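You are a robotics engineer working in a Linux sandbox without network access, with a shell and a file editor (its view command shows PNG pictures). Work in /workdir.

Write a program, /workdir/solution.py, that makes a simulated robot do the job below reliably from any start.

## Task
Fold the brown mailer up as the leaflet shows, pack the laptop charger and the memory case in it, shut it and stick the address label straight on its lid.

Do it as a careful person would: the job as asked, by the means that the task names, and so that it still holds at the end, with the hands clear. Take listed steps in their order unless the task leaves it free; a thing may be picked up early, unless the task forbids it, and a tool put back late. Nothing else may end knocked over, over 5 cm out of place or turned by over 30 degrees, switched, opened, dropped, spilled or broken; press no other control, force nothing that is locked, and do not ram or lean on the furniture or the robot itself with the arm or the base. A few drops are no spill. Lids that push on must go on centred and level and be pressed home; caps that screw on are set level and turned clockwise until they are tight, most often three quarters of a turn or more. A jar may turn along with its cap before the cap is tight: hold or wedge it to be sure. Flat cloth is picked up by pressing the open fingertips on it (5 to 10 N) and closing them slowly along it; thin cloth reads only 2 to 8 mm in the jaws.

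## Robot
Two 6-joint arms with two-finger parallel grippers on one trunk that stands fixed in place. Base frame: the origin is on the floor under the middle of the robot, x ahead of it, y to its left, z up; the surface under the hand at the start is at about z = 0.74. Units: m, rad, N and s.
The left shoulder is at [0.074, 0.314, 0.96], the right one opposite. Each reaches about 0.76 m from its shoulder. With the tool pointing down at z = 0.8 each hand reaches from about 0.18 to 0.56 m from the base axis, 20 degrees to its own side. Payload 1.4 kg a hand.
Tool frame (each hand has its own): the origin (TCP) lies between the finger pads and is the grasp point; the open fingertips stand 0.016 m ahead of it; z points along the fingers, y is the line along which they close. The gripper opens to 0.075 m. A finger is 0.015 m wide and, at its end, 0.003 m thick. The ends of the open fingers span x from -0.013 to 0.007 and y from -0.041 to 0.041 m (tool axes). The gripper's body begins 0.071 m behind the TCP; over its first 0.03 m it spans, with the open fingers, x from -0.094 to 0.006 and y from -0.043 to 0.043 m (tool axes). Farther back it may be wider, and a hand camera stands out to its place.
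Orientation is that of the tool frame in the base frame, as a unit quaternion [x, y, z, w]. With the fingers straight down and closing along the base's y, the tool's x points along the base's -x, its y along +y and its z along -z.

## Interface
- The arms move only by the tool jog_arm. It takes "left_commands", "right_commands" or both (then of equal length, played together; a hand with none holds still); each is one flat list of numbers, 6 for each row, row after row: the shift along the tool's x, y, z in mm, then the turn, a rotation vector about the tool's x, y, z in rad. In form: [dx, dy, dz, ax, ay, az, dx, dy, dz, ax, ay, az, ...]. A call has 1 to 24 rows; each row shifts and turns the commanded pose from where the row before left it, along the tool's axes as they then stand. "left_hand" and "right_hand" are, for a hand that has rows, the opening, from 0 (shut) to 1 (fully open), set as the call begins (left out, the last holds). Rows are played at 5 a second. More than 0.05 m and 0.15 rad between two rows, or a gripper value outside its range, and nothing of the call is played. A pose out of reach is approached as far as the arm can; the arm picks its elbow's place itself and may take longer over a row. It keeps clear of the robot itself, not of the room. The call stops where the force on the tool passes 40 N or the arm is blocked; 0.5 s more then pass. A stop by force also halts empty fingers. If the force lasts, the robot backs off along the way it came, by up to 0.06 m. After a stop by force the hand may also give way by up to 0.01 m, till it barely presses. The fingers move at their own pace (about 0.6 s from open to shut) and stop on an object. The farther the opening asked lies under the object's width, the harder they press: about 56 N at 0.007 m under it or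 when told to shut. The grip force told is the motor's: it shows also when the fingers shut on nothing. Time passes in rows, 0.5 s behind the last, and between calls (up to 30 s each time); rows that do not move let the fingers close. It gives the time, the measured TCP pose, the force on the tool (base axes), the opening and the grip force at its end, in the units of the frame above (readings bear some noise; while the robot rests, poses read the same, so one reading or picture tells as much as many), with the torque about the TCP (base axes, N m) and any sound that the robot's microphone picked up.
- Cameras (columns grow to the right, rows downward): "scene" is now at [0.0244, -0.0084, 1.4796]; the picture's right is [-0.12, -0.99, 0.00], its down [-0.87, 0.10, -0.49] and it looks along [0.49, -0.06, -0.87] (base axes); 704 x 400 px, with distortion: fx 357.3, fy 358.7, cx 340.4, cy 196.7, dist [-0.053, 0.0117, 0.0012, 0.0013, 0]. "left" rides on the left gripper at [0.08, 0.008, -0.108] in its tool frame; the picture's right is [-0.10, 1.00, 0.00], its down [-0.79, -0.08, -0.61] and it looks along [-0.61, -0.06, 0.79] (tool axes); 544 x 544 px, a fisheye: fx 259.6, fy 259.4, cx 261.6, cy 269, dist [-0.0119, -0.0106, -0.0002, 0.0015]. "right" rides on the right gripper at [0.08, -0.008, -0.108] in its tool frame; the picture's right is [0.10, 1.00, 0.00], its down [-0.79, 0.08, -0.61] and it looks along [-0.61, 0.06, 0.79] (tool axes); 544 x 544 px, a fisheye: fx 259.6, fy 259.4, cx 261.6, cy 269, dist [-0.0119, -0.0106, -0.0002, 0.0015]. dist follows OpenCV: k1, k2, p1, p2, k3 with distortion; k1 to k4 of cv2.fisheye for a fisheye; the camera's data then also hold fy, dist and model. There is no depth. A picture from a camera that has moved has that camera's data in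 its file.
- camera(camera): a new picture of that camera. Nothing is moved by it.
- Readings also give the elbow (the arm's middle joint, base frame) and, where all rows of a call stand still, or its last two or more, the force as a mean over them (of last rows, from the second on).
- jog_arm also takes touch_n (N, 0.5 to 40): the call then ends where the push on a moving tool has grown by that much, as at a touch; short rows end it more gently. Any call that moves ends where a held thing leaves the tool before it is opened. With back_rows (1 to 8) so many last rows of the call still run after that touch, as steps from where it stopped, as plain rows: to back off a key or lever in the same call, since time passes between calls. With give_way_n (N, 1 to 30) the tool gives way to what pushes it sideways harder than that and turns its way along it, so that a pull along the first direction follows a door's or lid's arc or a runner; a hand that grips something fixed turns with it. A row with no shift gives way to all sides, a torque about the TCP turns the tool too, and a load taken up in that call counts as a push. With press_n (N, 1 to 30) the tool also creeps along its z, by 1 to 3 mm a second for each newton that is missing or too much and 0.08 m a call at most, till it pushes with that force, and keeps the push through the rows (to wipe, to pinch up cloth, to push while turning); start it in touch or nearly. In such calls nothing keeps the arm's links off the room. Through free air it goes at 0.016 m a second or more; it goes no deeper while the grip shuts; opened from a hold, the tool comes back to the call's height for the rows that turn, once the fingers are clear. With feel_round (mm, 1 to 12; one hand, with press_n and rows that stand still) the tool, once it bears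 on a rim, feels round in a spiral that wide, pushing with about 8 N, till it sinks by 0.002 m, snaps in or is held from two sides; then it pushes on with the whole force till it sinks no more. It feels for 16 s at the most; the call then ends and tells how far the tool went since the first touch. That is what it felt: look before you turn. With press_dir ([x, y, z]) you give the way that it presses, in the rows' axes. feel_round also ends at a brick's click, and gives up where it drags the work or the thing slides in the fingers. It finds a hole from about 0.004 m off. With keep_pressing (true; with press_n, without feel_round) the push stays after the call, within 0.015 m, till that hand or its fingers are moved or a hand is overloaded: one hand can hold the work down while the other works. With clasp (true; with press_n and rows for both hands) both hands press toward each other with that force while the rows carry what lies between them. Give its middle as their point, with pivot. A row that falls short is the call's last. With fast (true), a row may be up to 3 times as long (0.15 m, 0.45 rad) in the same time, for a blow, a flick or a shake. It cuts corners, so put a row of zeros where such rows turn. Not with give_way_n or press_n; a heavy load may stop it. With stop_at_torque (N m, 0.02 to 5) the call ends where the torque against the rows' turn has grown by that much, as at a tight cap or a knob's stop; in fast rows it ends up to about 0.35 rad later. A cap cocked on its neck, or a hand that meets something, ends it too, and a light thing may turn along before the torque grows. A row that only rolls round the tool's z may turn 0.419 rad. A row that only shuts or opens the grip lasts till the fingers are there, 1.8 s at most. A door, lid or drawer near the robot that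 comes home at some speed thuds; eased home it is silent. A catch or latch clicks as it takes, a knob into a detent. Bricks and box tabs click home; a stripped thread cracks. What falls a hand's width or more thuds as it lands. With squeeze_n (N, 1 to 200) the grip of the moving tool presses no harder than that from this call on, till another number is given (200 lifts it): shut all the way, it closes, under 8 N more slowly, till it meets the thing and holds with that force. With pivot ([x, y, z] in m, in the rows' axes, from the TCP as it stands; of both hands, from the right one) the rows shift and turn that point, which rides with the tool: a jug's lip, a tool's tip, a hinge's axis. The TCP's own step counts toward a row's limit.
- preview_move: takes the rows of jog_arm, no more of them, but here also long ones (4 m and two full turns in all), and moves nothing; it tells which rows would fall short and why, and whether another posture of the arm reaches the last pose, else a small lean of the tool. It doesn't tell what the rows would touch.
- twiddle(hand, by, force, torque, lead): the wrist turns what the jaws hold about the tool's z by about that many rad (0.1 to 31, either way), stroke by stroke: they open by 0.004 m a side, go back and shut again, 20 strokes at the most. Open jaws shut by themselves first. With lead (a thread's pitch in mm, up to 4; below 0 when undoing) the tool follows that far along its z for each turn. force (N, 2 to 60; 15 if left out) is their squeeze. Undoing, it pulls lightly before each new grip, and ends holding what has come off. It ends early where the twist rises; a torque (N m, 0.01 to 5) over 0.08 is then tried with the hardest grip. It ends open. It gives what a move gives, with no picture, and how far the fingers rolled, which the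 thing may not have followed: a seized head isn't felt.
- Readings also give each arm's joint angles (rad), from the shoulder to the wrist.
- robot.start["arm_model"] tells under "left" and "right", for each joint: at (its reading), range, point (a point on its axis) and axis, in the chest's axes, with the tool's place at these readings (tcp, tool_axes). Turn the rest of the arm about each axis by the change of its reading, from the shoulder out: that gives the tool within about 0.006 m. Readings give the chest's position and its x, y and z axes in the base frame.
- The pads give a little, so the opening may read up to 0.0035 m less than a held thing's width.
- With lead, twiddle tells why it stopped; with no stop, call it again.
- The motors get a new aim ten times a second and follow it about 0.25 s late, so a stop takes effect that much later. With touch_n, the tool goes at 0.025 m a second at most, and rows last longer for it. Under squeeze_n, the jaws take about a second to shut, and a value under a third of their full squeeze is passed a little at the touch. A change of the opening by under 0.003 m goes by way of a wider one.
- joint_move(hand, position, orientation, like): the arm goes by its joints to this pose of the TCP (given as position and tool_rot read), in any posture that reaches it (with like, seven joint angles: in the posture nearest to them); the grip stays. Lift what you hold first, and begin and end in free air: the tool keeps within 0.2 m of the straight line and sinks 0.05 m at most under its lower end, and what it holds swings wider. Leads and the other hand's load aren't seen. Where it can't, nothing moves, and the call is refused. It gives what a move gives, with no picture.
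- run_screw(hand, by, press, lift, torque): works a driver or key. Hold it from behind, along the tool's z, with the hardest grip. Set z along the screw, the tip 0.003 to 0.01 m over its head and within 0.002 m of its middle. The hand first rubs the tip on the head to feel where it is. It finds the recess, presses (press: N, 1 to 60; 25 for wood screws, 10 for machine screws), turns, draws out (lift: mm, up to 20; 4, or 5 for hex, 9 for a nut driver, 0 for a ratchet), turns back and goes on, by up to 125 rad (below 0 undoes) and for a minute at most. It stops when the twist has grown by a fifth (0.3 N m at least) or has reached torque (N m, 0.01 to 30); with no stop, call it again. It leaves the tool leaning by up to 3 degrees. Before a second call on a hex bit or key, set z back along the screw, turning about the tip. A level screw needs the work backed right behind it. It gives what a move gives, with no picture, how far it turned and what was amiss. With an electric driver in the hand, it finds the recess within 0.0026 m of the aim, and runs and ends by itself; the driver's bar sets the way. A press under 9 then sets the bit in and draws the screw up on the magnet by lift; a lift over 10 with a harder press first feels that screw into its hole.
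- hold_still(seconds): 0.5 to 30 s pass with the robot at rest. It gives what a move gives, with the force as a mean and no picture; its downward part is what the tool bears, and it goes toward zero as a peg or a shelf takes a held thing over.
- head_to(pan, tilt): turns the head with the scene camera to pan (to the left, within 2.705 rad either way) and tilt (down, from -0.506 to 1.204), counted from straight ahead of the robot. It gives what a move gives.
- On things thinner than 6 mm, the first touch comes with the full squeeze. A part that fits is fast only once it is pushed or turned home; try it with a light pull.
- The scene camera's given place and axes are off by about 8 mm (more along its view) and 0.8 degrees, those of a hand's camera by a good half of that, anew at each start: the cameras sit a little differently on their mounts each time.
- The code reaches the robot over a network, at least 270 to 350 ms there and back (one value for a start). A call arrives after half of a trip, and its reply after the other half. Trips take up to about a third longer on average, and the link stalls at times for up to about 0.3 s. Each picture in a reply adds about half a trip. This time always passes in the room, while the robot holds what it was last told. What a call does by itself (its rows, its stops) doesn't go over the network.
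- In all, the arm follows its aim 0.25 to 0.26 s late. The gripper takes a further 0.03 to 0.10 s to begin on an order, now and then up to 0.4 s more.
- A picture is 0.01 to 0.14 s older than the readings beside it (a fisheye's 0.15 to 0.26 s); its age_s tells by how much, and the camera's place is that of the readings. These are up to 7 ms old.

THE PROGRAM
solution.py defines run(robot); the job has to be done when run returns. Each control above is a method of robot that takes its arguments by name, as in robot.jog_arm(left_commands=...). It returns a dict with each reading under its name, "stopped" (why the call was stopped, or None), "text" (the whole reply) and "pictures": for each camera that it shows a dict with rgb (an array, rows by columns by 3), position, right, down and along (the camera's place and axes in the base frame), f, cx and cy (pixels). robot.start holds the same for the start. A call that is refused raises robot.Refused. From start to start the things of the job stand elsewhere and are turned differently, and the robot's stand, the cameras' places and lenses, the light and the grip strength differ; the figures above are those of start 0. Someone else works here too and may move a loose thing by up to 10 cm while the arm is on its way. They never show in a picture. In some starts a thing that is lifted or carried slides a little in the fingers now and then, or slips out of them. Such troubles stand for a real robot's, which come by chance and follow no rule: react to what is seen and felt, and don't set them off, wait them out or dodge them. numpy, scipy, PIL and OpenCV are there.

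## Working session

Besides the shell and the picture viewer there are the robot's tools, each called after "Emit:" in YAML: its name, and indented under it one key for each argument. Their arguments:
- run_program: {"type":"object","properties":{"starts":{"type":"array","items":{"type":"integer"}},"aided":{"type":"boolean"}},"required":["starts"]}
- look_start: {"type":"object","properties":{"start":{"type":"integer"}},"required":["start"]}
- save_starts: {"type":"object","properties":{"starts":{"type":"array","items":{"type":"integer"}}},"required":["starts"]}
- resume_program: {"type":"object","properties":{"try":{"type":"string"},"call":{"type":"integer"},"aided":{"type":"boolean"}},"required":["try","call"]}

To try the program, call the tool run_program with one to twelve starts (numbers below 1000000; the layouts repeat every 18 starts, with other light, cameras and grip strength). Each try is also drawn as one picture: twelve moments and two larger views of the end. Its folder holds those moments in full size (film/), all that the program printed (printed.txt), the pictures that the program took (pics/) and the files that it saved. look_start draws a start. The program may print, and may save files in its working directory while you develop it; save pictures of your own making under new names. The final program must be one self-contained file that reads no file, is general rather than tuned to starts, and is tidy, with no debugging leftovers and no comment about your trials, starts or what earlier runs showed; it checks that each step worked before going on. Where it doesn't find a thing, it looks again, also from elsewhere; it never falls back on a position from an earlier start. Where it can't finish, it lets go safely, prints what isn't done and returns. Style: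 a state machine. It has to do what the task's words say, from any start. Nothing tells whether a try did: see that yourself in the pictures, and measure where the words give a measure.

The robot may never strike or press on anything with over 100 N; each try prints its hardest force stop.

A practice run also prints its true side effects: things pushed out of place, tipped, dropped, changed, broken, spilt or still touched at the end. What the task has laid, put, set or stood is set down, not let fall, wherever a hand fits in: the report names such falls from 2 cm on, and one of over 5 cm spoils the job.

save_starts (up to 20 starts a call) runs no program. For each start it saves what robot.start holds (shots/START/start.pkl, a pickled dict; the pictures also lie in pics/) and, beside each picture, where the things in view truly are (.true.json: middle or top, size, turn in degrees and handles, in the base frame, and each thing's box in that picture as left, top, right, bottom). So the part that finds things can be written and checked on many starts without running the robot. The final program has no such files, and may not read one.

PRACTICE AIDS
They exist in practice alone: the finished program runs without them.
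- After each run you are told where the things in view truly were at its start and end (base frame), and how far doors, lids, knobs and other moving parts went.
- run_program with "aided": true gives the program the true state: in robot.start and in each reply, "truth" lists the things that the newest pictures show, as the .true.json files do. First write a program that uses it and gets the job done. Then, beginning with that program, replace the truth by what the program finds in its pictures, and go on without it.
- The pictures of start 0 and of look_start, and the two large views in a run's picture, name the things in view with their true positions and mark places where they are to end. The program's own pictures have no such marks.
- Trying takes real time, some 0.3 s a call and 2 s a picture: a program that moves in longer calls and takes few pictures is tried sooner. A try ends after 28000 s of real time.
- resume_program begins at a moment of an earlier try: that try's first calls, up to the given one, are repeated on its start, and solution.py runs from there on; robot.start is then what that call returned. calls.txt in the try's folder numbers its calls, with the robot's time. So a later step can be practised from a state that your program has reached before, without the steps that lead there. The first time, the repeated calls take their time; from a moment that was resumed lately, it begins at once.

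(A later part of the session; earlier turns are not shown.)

```bash
cd /workdir; cat dev/base.py dev/blank.py
```

```text
import re
from collections import namedtuple
from itertools import product

import numpy as np
import cv2
from scipy.optimize import least_squares
from scipy.spatial.transform import Rotation as Rot

HANDS = ("left", "right")
TABLE = 0.74


def unit(v):
    v = np.asarray(v, float)
    return v / np.linalg.norm(v)


def rotvec(v):
    return cv2.Rodrigues(np.asarray(v, float))[0]


def logrot(R):
    return Rot.from_matrix(R).as_rotvec()


def rx(deg):
    return rotvec([np.radians(deg), 0, 0])


def ry(deg):
    return rotvec([0, np.radians(deg), 0])


def rz(deg):
    return rotvec([0, 0, np.radians(deg)])


def frame(p=(0, 0, 0), R=None):
    T = np.eye(4)
    T[:3, 3] = p
    if R is not None:
        T[:3, :3] = R
    return T


def inv(T):
    return frame(-T[:3, :3].T @ T[:3, 3], T[:3, :3].T)


def apply(T, P):
    return np.asarray(P, float) @ T[:3, :3].T + T[:3, 3]


def twist(x):
    return frame(x[:3], rotvec(x[3:6]))


def hinge(point, axis, angle):
    R = rotvec(np.asarray(axis, float) * angle)
    return frame(point - R @ point, R)


def blend(A, B, s):
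    turn = logrot(A[:3, :3].T @ B[:3, :3])
    return frame(A[:3, 3] + s * (B[:3, 3] - A[:3, 3]), A[:3, :3] @ rotvec(turn * s))


DOWN = np.diag([-1.0, 1.0, -1.0])


def tool_pose(reply, hand):
    return frame(reply[hand + "_position"], Rot.from_quat(reply[hand + "_tool_rot"]).as_matrix())


class Picture:
    """A picture with its lens model and the camera's pose as the robot gives it."""

    def __init__(self, data):
        self.rgb = np.asarray(data["rgb"])
        self.fisheye = data.get("model") == "fisheye"
        self.f = np.array([data["f"], data.get("fy", data["f"])], float)
        self.c = np.array([data["cx"], data["cy"]], float)
        self.dist = np.asarray(data.get("dist", np.zeros(5)), float)
        axes = np.array([data["right"], data["down"], data["along"]], float).T
        self.pose = frame(data["position"], Rot.from_matrix(axes).as_matrix())

    def pixels(self, P):
        """Pixels of points given in the camera's frame."""
        x, y, z = P[..., 0], P[..., 1], P[..., 2]
        k = self.dist
        if self.fisheye:
            r = np.hypot(x, y) + 1e-12
            t = np.arctan2(r, z)
            t2 = np.minimum(t * t, 2.0)
            s = t * (1 + t2 * (k[0] + t2 * (k[1] + t2 * (k[2] + t2 * k[3])))) / r
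            return np.stack([x * s, y * s], -1) * self.f + self.c
        z = np.maximum(z, 1e-3)
        x, y = x / z, y / z
        r2 = np.minimum(x * x + y * y, 3.0)
        s = 1 + r2 * (k[0] + r2 * (k[1] + r2 * k[4]))
        u = x * s + 2 * k[2] * x * y + k[3] * (r2 + 2 * x * x)
        v = y * s + k[2] * (r2 + 2 * y * y) + 2 * k[3] * x * y
        return np.stack([u, v], -1) * self.f + self.c

    def project(self, P, pose=None):
        return self.pixels(apply(inv(self.pose if pose is None else pose), P))

    def rays(self, uv):
        """Unit rays, in the camera's frame, through the pixels."""
        uv = np.asarray(uv, float).reshape(-1, 1, 2)
        K = np.array([[self.f[0], 0, self.c[0]], [0, self.f[1], self.c[1]], [0, 0, 1]])
        if self.fisheye:
            xy = cv2.fisheye.undistortPoints(uv, K, self.dist[:4])
        else:
            xy = cv2.undistortPoints(uv, K, self.dist)
        d = np.c_[xy.reshape(-1, 2), np.ones(len(uv))]
        return d / np.linalg.norm(d, axis=1, keepdims=True)

    def on_level(self, uv, z, pose=None):
        pose = self.pose if pose is None else pose
        d = self.rays(uv) @ pose[:3, :3].T
        return pose[:3, 3] + d * ((z - pose[2, 3]) / d[:, 2])[:, None]

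    def inside(self, uv, margin=4):
        h, w = self.rgb.shape[:2]
        ok = (uv[..., 0] > margin) & (uv[..., 0] < w - margin) & (uv[..., 1] > margin) & (uv[..., 1] < h - margin)
        if self.fisheye:
            ok &= np.linalg.norm(uv - self.c, axis=-1) < 272 - margin
        return ok

    def top_view(self, plane, xs, ys, pose=None):
        """The picture redrawn on a plane: rows follow ys, columns xs. Also gives where it is valid."""
        X, Y = np.meshgrid(xs, ys)
        uv = self.project(apply(plane, np.stack([X, Y, 0 * X], -1)), pose).astype(np.float32)
        return cv2.remap(self.rgb, uv[..., 0], uv[..., 1], cv2.INTER_LINEAR), self.inside(uv)


class Chain:
    """Kinematics of one arm, from the robot's own arm model."""

    def __init__(self, start, hand):
        model = start["arm_model"][hand]
        chest = frame(start["chest position"], np.array(start["chest axes"], float).T)
        self.used = [i for i, a in enumerate(model["axis"]) if np.any(a)]
        self.at = np.array(model["at"])[self.used]
        self.range = np.array(model["range"])[self.used]
        self.points = apply(chest, np.array(model["point"])[self.used])
        self.axes = np.array([chest[:3, :3] @ unit(model["axis"][i]) for i in self.used])
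        self.tool = chest @ frame(model["tcp"], Rot.from_matrix(np.array(model["tool_axes"]).T).as_matrix())

    def forward(self, q):
        """The tool's pose, and each joint's point and axis."""
        T = np.eye(4)
        points, axes = [], []
        for p, a, d in zip(self.points, self.axes, q - self.at):
            points.append(apply(T, p))
            axes.append(T[:3, :3] @ a)
            T = T @ hinge(p, a, d)
        return T @ self.tool, np.array(points), np.array(axes)

    def inverse(self, goal, q, limits=None):
        """Joint angles near q that come closest to the pose, and how far (m) it is missed."""
        low, high = (self.range if limits is None else limits).T
        q = np.clip(q, low, high)
        for _ in range(40):
            T, points, axes = self.forward(q)
            e = np.r_[goal[:3, 3] - T[:3, 3], 0.05 * logrot(goal[:3, :3] @ T[:3, :3].T)]
            J = np.c_[np.cross(axes, T[:3, 3] - points), 0.05 * axes].T
            dq = np.linalg.solve(J.T @ J + 1e-6 * np.eye(6), J.T @ e)
            blocked = ((q <= low) & (dq < 0)) | ((q >= high) & (dq > 0))
            if blocked.any():
                J[:, blocked] = 0
                dq = np.linalg.solve(J.T @ J + 1e-6 * np.eye(6), J.T @ e)
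            if np.abs(dq).max() < 2e-5:
                break
            q = np.clip(q + dq / max(1, np.abs(dq).max() / 0.3), low, high)
        return q, float(np.linalg.norm(e))


# ---------------------------------------------------------------- the mailer
# Box frame: origin on the table under the middle of the base, x to the right, y to the lid.
CARD = 0.0028
RIM = [(0, 302), (66, 302), (78, 297), (83, 285), (83, 245), (87.3, 244), (87.3, 237), (142, 221), (142, 178),
       (132, 162), (120, 146), (108, 134), (97, 128), (90, 126), (95, 123), (128, 121), (153, 107), (153, 66),
       (161, 63), (161, 59), (230, 56.6), (230, -56.6), (161, -59), (161, -63), (153, -66), (153, -107),
       (128, -121), (95, -124.5), (11, -124.5), (8, -116), (0, -113.5)]
OUTLINE = np.array(RIM + [(-x, y) for x, y in RIM[-2:0:-1]]) / 1000
CREASES = [((-90, 61.5), (90, 61.5)), ((-90, -61.5), (90, -61.5)), ((-85, 124.3), (85, 124.3)),
           ((-80, 244), (80, 244))]
SLOTS = []
for _s in (-1, 1):
    CREASES += [((_s * 95, 68), (_s * 95, 120)), ((_s * 95, -68), (_s * 95, -120)),
                ((_s * 87.3, 132), (_s * 87.3, 232)), ((_s * 164.7, -55), (_s * 164.7, 55))]
    SLOTS += [((_s * 91.7, 22), (_s * 91.7, 43)), ((_s * 91.7, -43), (_s * 91.7, -22))]
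EDGE, CREASE, SLOT = range(3)


def dots(a, b, step):
    """Points along a line in the plane, and the line's left-hand normal."""
    a, b = np.asarray(a, float), np.asarray(b, float)
    n = int(np.linalg.norm(b - a) / step)
    t = (np.arange(n)[:, None] + 0.5) / max(n, 1)
    d = unit(b - a)
    return a + t * (b - a), np.tile([-d[1], d[0]], (n, 1))


def blank_marks():
    """Points, normals and kinds of all that marks the flat blank."""
    lines = [(a, b, EDGE) for a, b in zip(OUTLINE, np.roll(OUTLINE, -1, 0))]
    lines += [(np.array(a) / 1000, np.array(b) / 1000, kind)
              for group, kind in ((CREASES, CREASE), (SLOTS, SLOT)) for a, b in group]
    P, N, K = [], [], []
    for a, b, kind in lines:
        p, n = dots(a, b, 0.006)
        P += list(p)
        N += list(n)
        K += [kind] * len(p)
    return np.c_[P, np.full(len(P), CARD)], np.c_[N, np.zeros(len(N))], np.array(K)


def sample(image, uv):
    uv = uv.astype(np.float32)
    return cv2.remap(image, uv[..., 0], uv[..., 1], cv2.INTER_LINEAR)


def channels(rgb):
    """Brownness and brightness (both logarithmic), and where the picture is too dark to be card or table."""
    smooth = cv2.GaussianBlur(rgb.astype(np.float32), (0, 0), 0.8) + 4
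    logs = np.log(smooth)
    dark = (smooth[..., 0] < 0.45 * np.percentile(smooth[..., 0], 85)).astype(np.uint8)
    dark = cv2.dilate(cv2.morphologyEx(dark, cv2.MORPH_OPEN, np.ones((5, 5))), np.ones((7, 7)))
    return logs[..., 0] - 0.5 * (logs[..., 1] + logs[..., 2]), logs.mean(2), dark.astype(np.float32)


def peak(score):
    """Place (between samples) and height of each row's maximum; nothing where it lies at the row's end."""
    j = score.argmax(1)
    inner = (j > 0) & (j < score.shape[1] - 1)
    j = np.clip(j, 1, score.shape[1] - 2)
    a, b, c = (score[np.arange(len(j)), j + k] for k in (-1, 0, 1))
    return j + np.clip(0.5 * (a - c) / np.minimum(a - 2 * b + c, -1e-9), -1, 1), b * inner


def robust_fit(residual, n, prior, floor, rounds=6):
    """Gauss-Newton with Cauchy weights. Gives the parameters, their information matrix and the residuals."""
    x = np.zeros(n)
    for _ in range(rounds):
        r = residual(x)
        J = np.array([(residual(x + 1e-5 * e) - r) / 1e-5 for e in np.eye(n)]).T
        sigma = max(floor, 1.3 * np.median(np.abs(r)))
        w = 1 / (sigma ** 2 + r ** 2)
        H = J.T @ (J * w[:, None])
        x = x - np.linalg.solve(H + np.diag(prior), J.T @ (w * r) + prior * x)
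    return x, H, residual(x)


def fit_blank(picture, camera, reaches=(0.03, 0.025, 0.018, 0.012, 0.008, 0.005, 0.004, 0.003)):
    """Refines the camera's pose in the box frame on the flat blank. Gives it, its information and the share seen."""
    P0, N, K = blank_marks()
    brown, bright, dark = channels(picture.rgb)
    for reach in reaches:
        P = P0.copy()
        P[(K == EDGE) & (((camera[:3, 3] - P) * N).sum(1) > 0), 2] = 0.0005
        s = np.arange(-reach - 0.003, reach + 0.0031, 0.0005)
        uv = picture.project(P[:, None] + s[:, None] * N[:, None], camera)
        clear = picture.inside(uv, 6) & (sample(dark, uv) < 0.01)
        c, b = sample(brown, uv), sample(bright, uv)
        scores = [c[:, 3:-9] - c[:, 9:-3], (b[:, :-12] + b[:, 12:]) / 2 - b[:, 6:-6],
                  (c[:, :-12] + c[:, 12:]) / 2 - c[:, 6:-6]]
        score = np.choose(K[:, None], scores) * (clear[:, :-12] & clear[:, 12:])
        at, height = peak(cv2.GaussianBlur(score, (5, 1), 1))
        shown = clear[:, len(s) // 2]
        use = (height > 0.02) & shown & ((K == EDGE) | (reach < 0.01))
        if use.sum() < 30:
            return camera, np.zeros((6, 6)), 0.0
        A, n = P[use], N[use]
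        seen = picture.project(A + (s[6] + 0.0005 * at[use, None]) * n, camera)
        t = picture.project(A + 1e-3 * np.cross(n, [0, 0, 1]), camera) - picture.project(A, camera)
        across = np.c_[-t[:, 1], t[:, 0]] / np.linalg.norm(t, axis=1)[:, None]
        x, H, r = robust_fit(lambda x: ((picture.project(A, camera @ twist(x)) - seen) * across).sum(1),
                             6, np.array([3e4] * 3 + [3e2] * 3), 0.5, 4)
        camera = camera @ twist(x)
    return camera, H, float((np.abs(r) < 1.0).sum() / max(shown.sum(), 150))


def find_blank(picture):
    """The blank's pose on the table, from a picture that shows it whole, and how well it matched."""
    step = 0.004
    xs, ys = np.arange(0.0, 0.8, step), np.arange(-0.5, 0.5, step)
    view, valid = picture.top_view(frame([0, 0, TABLE]), xs, ys)
    brown, _, dark = channels(view)
    valid = valid & (dark == 0)
    brown = cv2.GaussianBlur(brown, (0, 0), 1.0)
    grad = [np.clip(cv2.Sobel(brown, cv2.CV_32F, *d) * valid, -0.25, 0.25).astype(np.float32)
            for d in ((1, 0), (0, 1))]
    best = (-np.inf, None)
    for yaw in range(-180, 180, 3):
        shape = np.zeros((181, 181), np.uint8)
        cv2.fillPoly(shape, [np.round((OUTLINE @ rz(yaw)[:2, :2].T / step + 90) * 16).astype(np.int32)], 255, shift=4)
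        shape = cv2.GaussianBlur(shape.astype(np.float32) / 255, (0, 0), 1.0)
        score = sum(cv2.filter2D(g, -1, cv2.Sobel(shape, cv2.CV_32F, *d), borderType=cv2.BORDER_CONSTANT)
                    for g, d in zip(grad, ((1, 0), (0, 1))))
        row, col = np.unravel_index(score.argmax(), score.shape)
        if score[row, col] > best[0]:
            best = (score[row, col], frame([xs[col], ys[row], TABLE], rz(yaw)))
    return best[1], best[0]
```

```bash
cd /workdir; cat dev/shape.py dev/things.py dev/truth.py
```

```text
# ---------------------------------------------------------------- the mailer's shape, drawn and compared
def list_panels():
    """Each panel's parent, a point and the axis of its crease, and its outline in the flat blank (mm)."""
    def strip(x, y0, y1):
        return [(-x, y0), (x, y0), (x, y1), (-x, y1)]

    flap = [(83, 244), (83, 285), (78, 297), (66, 302)]
    panels = {"base": (None, (0, 0), (0, 0), strip(98, -61.5, 61.5)),
              "F": ("base", (0, -61.5), (-1, 0), strip(95, -61.5, -124.5)),
              "B": ("base", (0, 61.5), (1, 0), strip(95, 61.5, 124.3)),
              "L": ("B", (0, 124.3), (1, 0), strip(87.3, 124.3, 244)),
              "T": ("L", (0, 244), (1, 0), flap + [(-x, y) for x, y in flap[::-1]])}
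    ear = np.array([(95, 65), (153, 66), (153, 107), (128, 121), (95, 123)])
    wing = [(87.3, 126), (108, 134), (120, 146), (142, 178), (142, 221), (87.3, 237)]
    for side, s in (("l", -1), ("r", 1)):
        for name, parent, outline in (("fe", "F", ear * [1, -1]), ("be", "B", ear), ("w", "L", wing),
                                      ("o", "base", [(98, -61), (161, -61), (161, 61), (98, 61)]),
                                      ("t", side + "o", [(161, -59), (168, -59), (168, 59), (161, 59)]),
                                      ("i", side + "t", [(168, -59), (230, -56.6), (230, 56.6), (168, 59)])):
            outline = np.array(outline) * [s, 1]
            panels[side + name] = (parent, (outline[0, 0], 0), (0, -s), outline)
    return {name: (parent, np.r_[point, 500 * CARD] / 1000, np.r_[axis, 0], slab(np.array(outline) / 1000, 0, CARD))
            for name, (parent, point, axis, outline) in panels.items()}


def slab(outline, low, high):
    return np.array([(x, y, z) for z in (low, high) for x, y in outline])


PLATFORM = slab([(0.06, -0.4), (0.163, -0.4), (0.163, 0.4), (0.06, 0.4)], 0.75, 0.893)
PANELS = list_panels()
CREASED = list(PANELS)[1:]      # front, back, lid, tuck flap; left and right: ears, wing, outer wall, top, inner wall
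ON_LID = [name in ("L", "T", "lw", "rw") for name in PANELS]


def panel_poses(box, folds):
    poses = {"base": box}
    for name in CREASED:
        parent, point, axis, _ = PANELS[name]
        poses[name] = poses[parent] @ hinge(point, axis, np.radians(folds[name]))
    return poses


class View:
    """A picture redrawn through a plain lens that looks at a spot, to be compared with drawings."""

    def __init__(self, picture, camera, spot, half, step, hidden=()):
        along = unit(spot - camera[:3, 3])
        right = unit(np.cross(camera[:3, 1], along))
        self.eye, self.area = camera[:3, 3], (1000 * step) ** 2
        self.into = inv(frame(self.eye, np.c_[right, np.cross(along, right), along]))
        self.f, self.n = np.linalg.norm(spot - self.eye) / step, int(half / step)
        u, v = np.meshgrid(*[np.arange(-self.n, self.n) / self.f] * 2)
        self.uv = picture.project(apply(inv(self.into), np.stack([u, v, np.ones_like(u)], -1)), camera)
        self.shown = picture.inside(self.uv)
        for points in hidden:
            self.shown &= self.paint(self.blank(), points, 1) == 0

    def corners(self, points):
        seen = apply(self.into, points)
        return np.round(16 * (self.f * seen[:, :2] / np.maximum(seen[:, 2:], 0.02) + self.n)).astype(np.int32)

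    def blank(self):
        return np.zeros((2 * self.n, 2 * self.n), np.uint8)

    def paint(self, drawing, points, mark):
        """Draws the convex body with these corners."""
        cv2.fillConvexPoly(drawing, cv2.convexHull(self.corners(points)), int(mark), shift=4)
        return drawing

    def weigh(self, *maps):
        """Takes these maps of the view as what drawings are laid over."""
        self.running = np.zeros((len(maps), self.shown.size + 1))
        self.running[:, 1:] = np.cumsum([(m * self.shown).ravel() for m in maps], axis=1, dtype=float) * self.area

    def sums(self, drawing, marks):
        """Each map's sum (mm²) over each mark of the drawing."""
        flat = drawing.ravel()
        cuts = np.r_[0, np.flatnonzero(flat[1:] != flat[:-1]) + 1, flat.size]
        return np.array([np.bincount(flat[cuts[:-1]], run, marks) for run in np.diff(self.running[:, cuts])])


def climb(score, x, moves, scales):
    """Takes the moves, forward or back and ever shorter, for as long as they raise the score."""
    best = score(x)
    for scale in scales:
        live = list(moves)
        for _ in range(4):
            gained = []
            for move in live:
                for step in (scale * move, -scale * move):
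                    before = best
                    while (trial := score(x + step)) > best:
                        x, best = x + step, trial
                    if best > before:
                        gained.append(move)
                        break
            if not gained:
                break
    return x, best


def shifted(pose, x):
    """The pose moved on the table by x, y (mm) and a turn (degrees)."""
    return pose @ frame([x[0] / 1000, x[1] / 1000, 0], rz(x[2]))


def draw_mailer(view, box, folds):
    """Marks each panel's visible face and its cut edges. Also gives how much each face looks up."""
    drawing, parts, up = view.blank(), [], np.zeros(len(PANELS))
    for k, (name, pose) in enumerate(panel_poses(box, folds).items()):
        points = apply(pose, PANELS[name][3])
        middle = points.mean(0)
        inside = (view.eye - middle) @ pose[:3, 2] > 0
        up[k] = pose[2, 2] if inside else -pose[2, 2]
        parts.append((middle[2] - np.linalg.norm(view.eye - middle), k, points, np.split(points, 2)[int(inside)]))
    for _, k, points, face in sorted(parts):
        view.paint(drawing, points, 1 + len(PANELS) + k)
        view.paint(drawing, face, 1 + k)
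    return drawing, up


Fit = namedtuple("Fit", "pose folds score quality")
BROWNER = 0.17      # by so much the card is browner than the table
SURROUNDS = slab([(-0.26, -0.13), (0.26, -0.13), (0.26, 0.25), (-0.26, 0.25)], 0, 0)


def tones(picture):
    """Brownness and brightness, both logarithmic."""
    logs = np.log(cv2.GaussianBlur(picture.rgb.astype(np.float32), (0, 0), 0.5) + 4)
    return logs[..., 0] - 0.5 * (logs[..., 1] + logs[..., 2]), logs.mean(2)


def fit_mailer(picture, camera, box, folds, ranges, hidden):
    """The mailer's pose and its folds within these ranges that match the picture best, and how well (1 at best).

    A drawing scores by the card that it covers, and by how evenly each of its faces is lit.
    """
    view = View(picture, camera, apply(box, [0, 0.05, 0.04]), 0.3, 0.001, hidden)
    brown, bright = (sample(tone, view.uv) for tone in tones(picture))
    table = view.shown & (view.paint(view.blank(), apply(box, SURROUNDS), 1) > 0) & (draw_mailer(view, box, folds)[0] == 0)
    brown = (brown - np.percentile(brown[table], 40)) / BROWNER
    card, other = np.clip(3 * brown - 1, 0, 1), np.clip(-4 * brown - 1, 0, 1)
    bright = np.clip(bright - np.median(bright[table]) + 0.25, -1.2, 0.3)
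    view.weigh(2 * card - 1 + other, other, card, card * bright, np.ones_like(card))

    names, marks = list(ranges), 1 + 2 * len(PANELS)
    low, high = np.array([(-150, 150)] * 3 + [ranges[n] for n in names], float).T
    start = np.clip(np.r_[0, 0, 0, [folds[n] for n in names]], low, high)
    unknown = [k for k in range(3, len(start)) if high[k] - low[k] > 25]
    steady = np.r_[0, 0, 0, high[3:] - low[3:] <= 25]

    def state(x):
        return shifted(box, x), {**folds, **dict(zip(names, x[3:]))}

    def score(x):
        if (x < low).any() or (x > high).any():
            return -np.inf
        drawing, up = draw_mailer(view, *state(x))
        like, foreign, weight, light, _ = view.sums(drawing, marks)
        shade = np.r_[0, 0.4 * (up - 1), np.full(len(PANELS), -0.5)]
        even = (light + 300 * shade) ** 2 / (weight + 300) - 300 * shade ** 2
        return like[1:].sum() - foreign[1:] @ np.tile(ON_LID, 2) + 6 * even.sum() - 0.3 * steady @ (x - start) ** 2

    def with_angles(x, places, angles):
        x = x.copy()
        x[places] = angles
        return x

    axes = dict(zip(["x", "y", "turn"] + names, np.eye(len(start))))
    slides = [axes["x"], axes["y"], 0.5 * axes["turn"]]
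    bends = [axes[n] * (0.5 if n in "BL" else 1.5) for n in names]
    bends += [axes[a] - axes[b] for a, b in ("BL", "LT") if a in axes and b in axes]

    def refined(x):
        for scales in ((4, 2), (2, 1, 0.5)):
            for k in unknown:
                x = max([x] + [with_angles(x, k, a) for a in np.linspace(low[k], high[k], 24)], key=score)
            x, best = climb(score, x, slides + bends, scales)
        return x, best

    grid = product(*(np.linspace(low[k], high[k], 7 - len(unknown)) for k in unknown))
    rough = sorted((climb(score, with_angles(start, unknown, angles), slides, (12, 4)) for angles in grid), key=lambda f: -f[1])
    x, best = max((refined(x) for x, _ in rough[:3]), key=lambda f: f[1])
    like, foreign, _, _, area = view.sums(draw_mailer(view, *state(x))[0], marks)[:, 1:].sum(1)
    return Fit(*state(x), best, like / max(area - foreign, 5000))


def rolled(folds, side):
    return folds[side + "o"] > 82 and folds[side + "t"] > 55 and folds[side + "i"] > 80


def leeway(folds):
    """The ranges within which the creased folds may have crept."""
    fast = [side + n for side in "lr" if rolled(folds, side) for n in ("o", "t", "i", "fe", "be")]
    ranges = {n: (folds[n] - 9, folds[n] + 9) for n in CREASED
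              if n not in fast and (abs(folds[n]) > 4 or n == "L" and folds["B"] > 20)}
    if len(fast) == 10:
        ranges.update(F=(83, 87), B=(83, 92))
    ranges.update({n: (88, 97) for n in ("lw", "rw") if folds[n] > 88})
    return ranges


# ---------------------------------------------------------------- the loose things
CHARGER, CASE, LABEL = "laptop charger", "memory case", "address label"
SIZE = {CHARGER: (105, 44, 22), CASE: (82, 42, 16), LABEL: (76, 114, 0)}
FEEDER_TOP = TABLE + 0.075


def block(x, y, low, high, ahead=0):
    return slab([(sx * x / 2, ahead + sy * y / 2) for sx in (-1, 1) for sy in (-1, 1)], low, high) / 1000


def colours(picture, camera, hidden):
    """The picture's colours as shares of the table's."""
    view = View(picture, camera, np.array([camera[0, 3] * 0.3 + 0.3, camera[1, 3], TABLE]), 0.3, 0.004, hidden)
    near = view.paint(view.blank(), slab([(0.25, -0.5), (0.62, -0.5), (0.62, 0.42), (0.25, 0.42)], TABLE, TABLE), 1)
    seen = sample(picture.rgb, view.uv)[view.shown & (near > 0)].astype(float)
    table = np.median(seen[seen[:, 0] > np.median(seen[:, 0])], axis=0) if len(seen) > 50 else picture.rgb.max((0, 1))
    return cv2.GaussianBlur((picture.rgb / table).astype(np.float32), (0, 0), 0.5)


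def likeness(name, rgb, white=1.5):
    """From 1, where the colour is that of the thing, down to -1."""
    r, g, b = np.moveaxis(rgb, -1, 0)
    like = {CHARGER: lambda: np.minimum((0.55 - np.maximum(g, b)) / 0.2, (b - r + 0.05) / 0.04),
            CASE: lambda: (b - 1.5 * r - 0.1) / 0.25,
            LABEL: lambda: np.minimum((b / white - 0.72) / 0.15, (r - 0.5) / 0.1)}[name]()
    return np.clip(like, -1, 1)


def fit_thing(picture, camera, rgb, name, guess, turns, hidden, on_feeder=False):
    """The pose near the guess, or near its turns, where the thing's outline matches best, and how well (1 at best)."""
    view = View(picture, camera, guess[:3, 3], 0.14, 0.0007, hidden)
    seen, (x, y, z) = sample(rgb, view.uv), SIZE[name]
    middle = view.shown & (view.paint(view.blank(), apply(guess, block(60, 60, 0, z)), 1) > 0)
    white = max(1.15, np.percentile(seen[middle, 2], 85)) if middle.any() else 1.5
    view.weigh(likeness(name, seen, white), likeness(CHARGER, seen), np.ones(view.shown.shape))
    lettering = block(x - 14, y - 14, 0, 0) if name == LABEL else block(60, 27, z, z)
    parts = [block(120, 118, -75, 0, 25) if on_feeder else block(x + 16, y + 16, 0, z), block(x, y, 0, z), lettering]

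    def sums(move):
        drawing = view.blank()
        for mark, points in enumerate(parts, 1):
            view.paint(drawing, apply(shifted(guess, move), points), mark)
        return view.sums(drawing, 4), drawing

    def score(move):
        like, dark, _ = sums(move)[0]
        return like[2] + 0.3 * like[3] + (0.3 * dark[1] if on_feeder else -0.5 * like[1])

    move = max((climb(score, np.array([0, 0, turn], float), np.eye(3), (10, 4)) for turn in turns), key=lambda f: f[1])[0]
    move, best = climb(score, move, np.eye(3), (2, 1, 0.4))
    (like, dark, area), drawing = sums(move)
    around = (dark[1] if on_feeder else -like[1]) / max(area[1], 1)
    shown = area[2] / max(view.area * (drawing == 2).sum(), 1)
    return Fit(shifted(guess, move), None, best, min(like[2] / max(area[2], 1), around + 0.3, 2 * shown - 0.3))


def find_thing(picture, camera, name, hidden):
    """The best match for an item on the table, or for the label on its feeder, anywhere within the hands' range."""
    rgb, height = colours(picture, camera, hidden), FEEDER_TOP if name == LABEL else TABLE
    X, Y = np.meshgrid(np.arange(0.16, 0.72, 0.004), np.arange(-0.6, 0.6, 0.004))
    uv = picture.project(np.stack([X, Y, np.full(X.shape, height + SIZE[name][2] / 2000)], -1), camera)
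    top = sample(rgb, uv)

    def blob(of, narrow, wide):
        found = ((likeness(of, top) > 0) & picture.inside(uv)).astype(np.float32)
        return [cv2.GaussianBlur(found, (0, 0), size) for size in (narrow, wide)]

    near, far = blob(name, 4, 12)
    promise = near * blob(CHARGER, 4, 12)[1] if name == LABEL else near - 1.3 * far
    fits = []
    for _ in range(6):
        k = np.unravel_index(promise.argmax(), X.shape)
        promise[np.hypot(X - X[k], Y - Y[k]) < 0.06] = -1
        turns = range(0, 360 if name == LABEL else 180, 45)
        fits.append(fit_thing(picture, camera, rgb, name, frame([X[k], Y[k], height]), turns, hidden, name == LABEL))
        if fits[-1].quality > 0.7:
            break
    return max(fits, key=lambda fit: fit.quality)


def look(rig, hands=HANDS):
    park(rig, hands); shot(rig, 'scene', 'look')
    rig.box = rig.off @ true_box(rig)
    rig.folds.update({SHORT[t['name'][13:]]: t['now'] for t in rig.robot.truth if t['name'][13:] in SHORT and 'now' in t})
    rig.rise = 180 - rig.folds['L'] - rig.folds['B']
    for t in rig.robot.truth:
        if t['name'] in SIZE: rig.things[t['name']] = truth_of(rig, t['name'])
        if t['name'] == 'address label': rig.things['label'] = lifted(truth_of(rig, t['name']), t['foot_top_z'][1] * 1000 - 740)
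    show(rig, 'look')
def look_round(rig):
    park(rig); rig.note(rig.robot.head_to(pan=0, tilt=1.0))
    rig.off = np.eye(4); rig.folds = dict.fromkeys(SHORT.values(), 0); rig.things = {}
    look(rig)
    rig.table_edge = table_edge(Picture(LOG[-1]['pic']))
def table_edge(picture):
    xs = np.arange(0.16, 0.29, 0.002)
    view, valid = picture.top_view(frame([0, 0, TABLE]), xs, np.arange(-0.2, 0.22, 0.004))
    step = np.diff(channels(view)[1], axis=1)
    return xs[np.median(step, axis=0).argmax()]
def settle_camera(rig):
    box = rig.box; look(rig); rig.off = box @ inv(true_box(rig)); say('gauge', (box - true_box(rig))[:2, 3] * 1000); rig.box = box
def find_items(rig): look(rig); say(items(rig))
def find_label(rig): pass
def still_there(rig, name):
    old = rig.things[name]; shot(rig, 'left', 'hover ' + name)
    if name not in [t['name'] for t in LOG[-1]['truth']]: say('not seen'); return False
    rig.things[name] = truth_of(rig, name); d = off_by(rig.things[name], old)
    if max(d) > 12: say('moved', d)
    return max(d) < 12
def lab(rig): say(*[f"  label {apply(inv(true_box(rig)), t['centre'])*1000} y{t['yaw']} t{t['tilt']} {np.array(t['foot_top_z'])*1000-740}" for t in rig.robot.truth if 'address' in t['name']])
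```

```bash
cd /workdir; cat dev/arm.py dev/rig.py dev/place.py
```

```text
# ---------------------------------------------------------------- the arms
TIP = np.array([0.001, 0, 0.016])
CORNER = np.array([0.006, 0, 0.016])    # the tip's lowest edge when the hand leans to its camera's side
PALM = np.array([0.006, 0, -0.071])     # the front edge of the gripper's body
HULL = np.array([(x, y, z) for y in (-43, 43) for x, z in ((6, -71), (-97, -71), (-75, -150))]
                + [(104, y, z) for y in (-20, 20) for z in (-104, -142)]) / 1000
CUBE = 0.045 * slab([(-1, -1), (-1, 1), (1, 1), (1, -1)], -1, 1)
STIFFNESS = np.array([80, 80, 80, 30, 11.5, 10.0])
LEAD = 0.125        # the robot drops a command that lies much farther than this from the tool
STRETCHED = 0.6     # the elbow is kept bent by this much
FRICTION = np.array([0.2, 0.36, 0.25, 0.08, 0.04, 0.035])


class Arm:
    """One arm: the pose last commanded, and a model of how the true pose differs from the one read."""

    def __init__(self, start, hand):
        self.hand = hand
        self.side = 1 if hand == "left" else -1
        self.chain = Chain(start, hand)
        self.errors = np.zeros(22)      # joint offsets (6), compliances (4), the camera's seat (6), the arm's foot (6)
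        self.ahead = self.chain.inverse(frame([0.4, 0.3 * self.side, 0.85], DOWN), self.chain.at)[0]
        self.seat = inv(tool_pose(start, hand)) @ Picture(start["pictures"][hand]).pose
        self.read(start)
        self.rest()

    def rest(self):
        """The command lies where the arm is."""
        self.command, self.aimed, self.lead = self.reading, self.q, np.zeros(6)

    def hangs_free(self):
        """In free air the arm rests where it was aimed. If it does not, a stop has shifted the command."""
        gap = inv(self.chain.forward(self.aimed)[0]) @ self.reading
        if np.linalg.norm(gap[:3, 3]) > 0.0028 or np.linalg.norm(logrot(gap[:3, :3])) > 0.016:
            say('resync', self.hand, gap[:3, 3] * 1000)
            self.command, self.aimed = self.chain.forward(self.q + self.lead)[0], self.q

    def leading(self, angles):
        """Commands that run ahead of these angles by as much as friction holds the joints back."""
        commands = []
        for q in angles:
            self.lead = np.clip(self.lead + 6 * (q - self.aimed), -FRICTION / STIFFNESS, FRICTION / STIFFNESS)
            self.aimed = q
            commands.append(q + self.lead)
        return commands

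    def read(self, reply):
        self.reading = tool_pose(reply, self.hand)
        angles = np.array(reply[self.hand + "_joint angles"])[self.chain.used]
        self.q = self.chain.inverse(self.reading, angles)[0]
        self.force = np.array(reply[self.hand + "_ft_force"])
        self.torque = np.array(reply[self.hand + "_wrist_torque"])
        self.width = reply[self.hand + "_gripper_width"]
        self.squeeze = reply[self.hand + "_gripper_force"]

    def loads(self, q):
        """Torque of the arm's own weight about each joint."""
        T, points, axes = self.chain.forward(q)
        masses = [(1, 1.5, (points[1] + points[2]) / 2), (2, 1.0, (points[2] + points[3]) / 2),
                  (3, 0.5, points[4]), (5, 1.0, apply(T, [-0.044, 0, -0.11]))]
        torque = np.zeros(6)
        for last, mass, at in masses:
            arm = at - points[:last + 1]
            torque[:last + 1] += 9.81 * mass * (axes[:last + 1, 1] * arm[:, 0] - axes[:last + 1, 0] * arm[:, 1])
        return torque

    def bend(self, q, errors=None):
        errors = self.errors if errors is None else errors
        return errors[:6] + np.r_[0, errors[6:10], 0] * self.loads(q)

    def foot(self, errors=None):
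        errors = self.errors if errors is None else errors
        return frame(self.chain.points[0]) @ twist(errors[16:]) @ frame(-self.chain.points[0])

    def true_pose(self, q=None, errors=None):
        q = self.q if q is None else q
        return self.foot(errors) @ self.chain.forward(q + self.bend(q, errors))[0]

    def error_ahead(self, errors):
        """How far the tool lies off its reading straight ahead of the shoulder, where the readings are at their best."""
        return (self.true_pose(self.ahead, errors) - self.chain.forward(self.ahead)[0])[:3, 3]

    def camera_pose(self, q=None, errors=None):
        errors = self.errors if errors is None else errors
        return self.true_pose(q, errors) @ self.seat @ twist(errors[10:16])

    def solve(self, goal, q):
        """Motor angles that truly put the tool at the goal, and how far it is missed."""
        limits = self.chain.range + [0.04, -0.04]
        limits[2, 0] = STRETCHED
        bend = self.bend(q)
        true, miss = self.chain.inverse(inv(self.foot()) @ goal, q + bend, limits + bend[:, None])
        return true - self.bend(true - bend), miss

    def pushing(self, pose, force, point=TIP):
        """The pose to aim at so that the soft arm rests at the given one while that point pushes with that force."""
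        q = self.solve(pose, self.aimed)[0]
        T, points, axes = self.chain.forward(q)
        yielding = np.cross(axes, apply(T, point) - points) @ force / STIFFNESS
        lead = np.linalg.norm((self.chain.forward(q + yielding)[0] - T)[:3, 3])
        return self.true_pose(q + yielding * LEAD / max(lead, LEAD))

    def bodies(self):
        """Blocks that together hold the arm and its hand."""
        joints, tool = self.chain.forward(self.q)[1], self.true_pose()
        return [apply(tool, HULL), apply(tool, np.r_[HULL[:2], HULL[3:5], slab([(0, -0.045), (0, 0.045)], 0, 0.016)])] + [
            np.r_[a + CUBE, b + CUBE] for a, b in zip(joints[2:], joints[3:])]

    @property
    def goal(self):
        """The true pose that the present command stands for."""
        return self.true_pose(self.aimed)


ERROR_MEAN = np.r_[[0] * 6, 0.0003, 0, 0.0095, 0.0038, [0] * 10, -0.019, 0]
ERROR_SPREAD = np.r_[[0.005] * 3, [0.06] * 3, 0.0005, 0.0005, 0.0015, 0.0015, [0.003] * 3, [0.004] * 3,
                     [0.015] * 3, [0.004] * 3]


def calibrate(arms, box, views):
    """Fits both arms' errors and the blank's pose to hand pictures: (arm, angles, camera in box, information)."""
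    weights = [np.linalg.cholesky(np.linalg.inv(4 * np.linalg.inv(H) + np.diag([4e-4] * 3 + [2e-3] * 3) ** 2)).T
               for *_, H in views]
    mean = np.r_[0, 0, 0, ERROR_MEAN, ERROR_MEAN]
    spread = np.r_[0.015, 0.015, 0.03, ERROR_SPREAD, ERROR_SPREAD]

    def unpack(x):
        return box @ twist([x[0], x[1], 0, 0, 0, x[2]]), dict(zip(HANDS, (x[3:25], x[25:])))

    def residual(x):
        moved, errors = unpack(x)
        gaps = [inv(moved @ seen) @ arm.camera_pose(q, errors[arm.hand]) for arm, q, seen, _ in views]
        return np.concatenate([w @ np.r_[g[:3, 3], logrot(g[:3, :3])] for w, g in zip(weights, gaps)]
                              + [(x - mean) / spread] + [arms[h].error_ahead(errors[h]) / 0.002 for h in HANDS])

    x = least_squares(residual, mean, x_scale=spread, max_nfev=8).x
    x = least_squares(residual, x, x_scale=spread, loss="soft_l1", f_scale=2.0, max_nfev=6).x
    fitted, errors = unpack(x)
    for h in HANDS:
        arms[h].errors = errors[h]
    return fitted, np.abs(residual(x)[:6 * len(views)]).reshape(-1, 6).max(1)


LOST = "left the tool"
YIELD = np.array([4, 4, 4, 2, 1.2, 0.8]) / STIFFNESS


class Rig:
    """The robot, moved by true poses of its tools."""

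    def __init__(self, robot):
        self.robot = robot
        self.arms = {h: Arm(robot.start, h) for h in HANDS}
        self.reply = robot.start

    def note(self, reply):
        self.reply = reply
        for arm in self.arms.values():
            arm.read(reply)
        return reply

    def wait(self, seconds=0.5):
        return self.note(self.robot.hold_still(seconds=seconds))

    def at(self, hand, tip, axes, finger=0.0, push=None, point=TIP):
        """The pose with the fingertip at that place (mm, box frame), pushing with that force.

        Everything is given as for the right hand, and mirrored for the left. finger: the tip's offset along the tool's y.
        """
        flip = np.array([-self.arms[hand].side, 1, 1])
        place = (np.asarray(tip, float) - axes @ (1000 * point + [0, finger, 0])) / 1000
        pose = self.box @ frame(flip * place, flip[:, None] * axes * flip[[1, 0, 2]])
        return pose if push is None else self.arms[hand].pushing(pose, self.box[:3, :3] @ (flip * push), point)

    def tip(self, hand, finger=0.0, point=TIP):
        """Where the fingertip is, in the terms of at()."""
        arm = self.arms[hand]
        return 1000 * apply(inv(self.box) @ arm.true_pose(), point - [0, arm.side * finger / 1000, 0]) * [-arm.side, 1, 1]

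    def heard(self, sound):
        return any(line.startswith("heard") and sound in line for line in self.reply["text"].split("\n"))

    def picture(self, camera):
        return Picture(self.robot.camera(camera=camera)["pictures"][camera])

    def move(self, paths, speed=0.2, grip=None, rest=0, carrying=False, **options):
        """Leads each hand through its true poses, the hands in step. Gives the reason if it was stopped."""
        paths = {h: [self.arms[h].goal] + list(p) for h, p in paths.items()}
        legs = max(len(p) for p in paths.values()) - 1
        paths = {h: p + p[-1:] * (legs + 1 - len(p)) for h, p in paths.items()}
        angles = {h: [self.arms[h].aimed] for h in paths}
        step, turn = min(speed / 5, 0.036), min(0.05 + speed * 0.4, 0.11)
        for k in range(legs):
            gaps = [inv(p[k]) @ p[k + 1] for p in paths.values()]
            n = max(max(np.linalg.norm(g[:3, 3]) / step, np.linalg.norm(logrot(g[:3, :3])) / turn) for g in gaps)
            n = max(1, int(np.ceil(n - 1e-3)))
            for h, p in paths.items():
                for i in range(1, n + 1):
                    q, miss = self.arms[h].solve(blend(p[k], p[k + 1], i / n), angles[h][-1])
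                    if miss > 0.003 and i == n: say('MISS', h, k, round(miss * 1000), q * 57.3)
                    if miss > 0.025:
                        raise Trouble(f"the {h} hand cannot reach {np.round(p[k + 1][:3, 3], 3)}")
                    angles[h].append(q)
        angles = self.smoothed(angles, rest)
        total = len(next(iter(angles.values()))) - 1
        size = int(np.ceil(total / np.ceil(total / 24)))
        for first in range(0, total, size):
            aims = {h: arm.goal for h, arm in self.arms.items()}
            stopped = self.play({h: q[first + 1:first + size + 1] for h, q in angles.items()}, grip or {}, options)
            if stopped and LOST in stopped and not carrying:
                # Card slipping from between the fingers is no fault: both hands take up what they were doing.
                done = min(first + int(re.search(r"in row (\d+)", self.reply["text"]).group(1)), total)
                left = {h: [arm.true_pose(q) for q in angles[h][done:]] if h in angles else [aims[h]]
                        for h, arm in self.arms.items()}
                return self.move(left, speed, grip, **options)
            if stopped:
                return stopped
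        return None

    def allows(self, hand, q):
        """Whether the robot would let the arm take these angles."""
        arm = self.arms[hand]
        step = inv(arm.command) @ arm.chain.forward(q)[0]
        row = [float(v) for v in np.r_[step[:3, 3] * 1000, logrot(step[:3, :3])]]
        return "every row is in reach" in self.robot.preview_move(**{hand + "_commands": row})["text"]

    def follow(self, hand, pose, **options):
        """Moves on to the pose against a springy load, aiming past it by as much as the arm has given way so far."""
        arm = self.arms[hand]
        aim = arm.solve(pose, arm.aimed)[0] + np.clip(arm.aimed - arm.q, -YIELD, YIELD)
        return self.move({hand: [arm.true_pose(aim)]}, **options)

    def smoothed(self, angles, rest):
        """The rows of angles with long steps split up, and rows at rest added."""
        rows = {h: q[:1] for h, q in angles.items()}
        for steps in zip(*(zip(q, q[1:]) for q in angles.values())):
            gaps = [inv(self.arms[h].chain.forward(a)[0]) @ self.arms[h].chain.forward(b)[0] for h, (a, b) in zip(angles, steps)]
            n = 1 + int(max(max(np.linalg.norm(g[:3, 3]) / 0.04, np.linalg.norm(logrot(g[:3, :3])) / 0.12) for g in gaps))
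            for h, (a, b) in zip(angles, steps):
                rows[h] += list(np.linspace(a, b, n + 1)[1:])
        return {h: q + q[-1:] * rest for h, q in rows.items()}

    def play(self, angles, grip, options):
        """One call of jog_arm, which also keeps track of where the commands now lie."""
        call, poses = dict(options), {}
        for h, qs in angles.items():
            arm = self.arms[h]
            poses[h] = [arm.command] + [arm.chain.forward(q)[0] for q in arm.leading(qs)]
            steps = [inv(a) @ b for a, b in zip(poses[h], poses[h][1:])]
            call[h + "_commands"] = [float(v) for d in steps for v in np.r_[d[:3, 3] * 1000, logrot(d[:3, :3])]]
            if h in grip:
                call[h + "_hand"] = float(np.clip(grip[h] / 0.075, 0, 1))
        reply = self.note(self.robot.jog_arm(**call))
        short = [h for h in angles if f"{h} hand out of reach" in reply["text"]]
        for h, arm in self.arms.items():
            if reply["stopped"] or h in short:
                arm.rest()
            elif h in angles:
                arm.command = poses[h][-1]
        return reply["stopped"] or ("out of reach" if short else None)


def facing(camera, out=0.0, back=0.0):
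    """Tool axes in the box frame: fingers down, the camera towards that bearing, the wrist leaning out and back."""
    return ry(out) @ rx(back) @ rz(camera + 180) @ DOWN


class Trouble(Exception):
    """A step did not work."""


# ---------------------------------------------------------------- getting ready
def level(pose):
    """The pose laid flat on the table."""
    return frame([pose[0, 3], pose[1, 3], TABLE], rz(np.degrees(np.arctan2(pose[1, 0], pose[0, 0]))))


def park(rig, hands=HANDS):
    """Takes the hands up and out of the scene camera's view."""
    def way(arm):
        return [frame([np.clip(0.25 - arm.goal[0, 3], 0, 0.04), 0, np.clip(0.9 - arm.goal[2, 3], 0, 0.06)]) @ arm.goal, frame([0.28, arm.side * 0.42, 1.0], DOWN)]

    for _ in range(3):
        if not hands:
            return
        stopped = rig.move({h: way(rig.arms[h]) for h in hands})
        astray = [h for h in hands if stopped or np.linalg.norm((rig.arms[h].command - rig.arms[h].reading)[:3, 3]) > 0.02]
        for h in hands:
            rig.arms[h].hangs_free()
        hands = astray


def see_blank(rig):
    picture = rig.picture("scene")
    box = find_blank(picture)[0]
    camera, _, share = fit_blank(picture, inv(box) @ picture.pose)
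    return box, share


def drag(rig, goal, y=35):
    """Slides the flat blank to the goal with a fingertip on each side wall."""
    start, axes, spot = rig.box, facing(0, 5, 0), np.array([132, y, 0])

    def poses(box, z, push=None):
        rig.box = box
        return {h: rig.at(h, spot + [0, 0, z], axes, push=push) for h in HANDS}

    def pulling(s, pull):
        here, ahead = poses(blend(start, goal, s), 3), poses(blend(start, goal, s + 0.01), 3)
        return {h: rig.arms[h].pushing(here[h], pull * unit(ahead[h][:3, 3] - here[h][:3, 3]) + [0, 0, -10]) for h in HANDS}

    def go(steps, **options):
        rig.move({h: [step[h] for step in steps] for h in HANDS}, **options)

    go([poses(start, 120), poses(start, 30)], grip=dict.fromkeys(HANDS, 0))
    go([poses(start, z) for z in (20, 13, 8, 4, 0, -4)] + [poses(start, 3, (0, 0, -10))], speed=0.06)
    go([pulling(s, 4.5) for s in np.linspace(0, 1, 5)], speed=0.08, rest=1)
    aims, ends = {h: arm.goal for h, arm in rig.arms.items()}, poses(goal, 3)
    for _ in range(2):
        show(rig, 'dragged', *HANDS)
        lags = {h: (ends[h] - arm.true_pose())[:3, 3] * [1, 1, 0] for h, arm in rig.arms.items()}
        aims = {h: frame(np.clip(1.3 * lags[h], -0.02, 0.02)) @ aims[h] for h in HANDS}
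        go([aims], speed=0.06, rest=1)
    show(rig, 'dragged', *HANDS)
    here = {h: arm.true_pose() for h, arm in rig.arms.items()}
    go([here, {h: frame([0, 0, 0.03]) @ here[h] for h in HANDS}, poses(goal, 120)], speed=0.15)


def calibrate_hands(rig):
    views = []
    centre = rig.box[:3, 3]
    for h, arm in rig.arms.items():
        s = arm.side
        for p, yaw, pitch, roll in [((0.02, 0.08, 0.87), 0, 0, 0), ((-0.02, 0.02, 0.81), 45, 0, 0),
                                    ((0.02, 0.0, 0.81), 0, -20, 0), ((0.04, 0.04, 0.82), -90, -20, 0),
                                    ((0.06, 0.03, 0.82), -120, 0, 0), ((-0.02, 0.12, 0.81), -30, 20, 0),
                                    ((-0.02, 0.12, 0.81), -30, 0, -25)]:
            pose = frame([centre[0] + p[0], centre[1] + s * p[1], p[2]], rz(s * yaw) @ ry(pitch) @ rx(-s * roll) @ DOWN)
            try:
                rig.move({h: [pose]}, rest=1)
            except Trouble as e:
                say(e)
                continue
            picture = shot(rig, h, 'cal')
            camera, information, share = fit_blank(picture, inv(rig.box) @ picture.pose)
            if share > 0.45:
                views.append((arm, arm.q, camera, information))
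        rig.move({h: [frame([0.33, s * 0.28, 0.92], DOWN)]}, grip={h: 0})
    rig.box, misfit = calibrate(rig.arms, rig.box, views)
    say('cal', rig.box[:3, 3] * 1000, misfit)


def ready(rig, hands=HANDS):
    rig.move({h: [stand_by(rig, h)] for h in hands})
    for h in hands:
        rig.arms[h].hangs_free()
```

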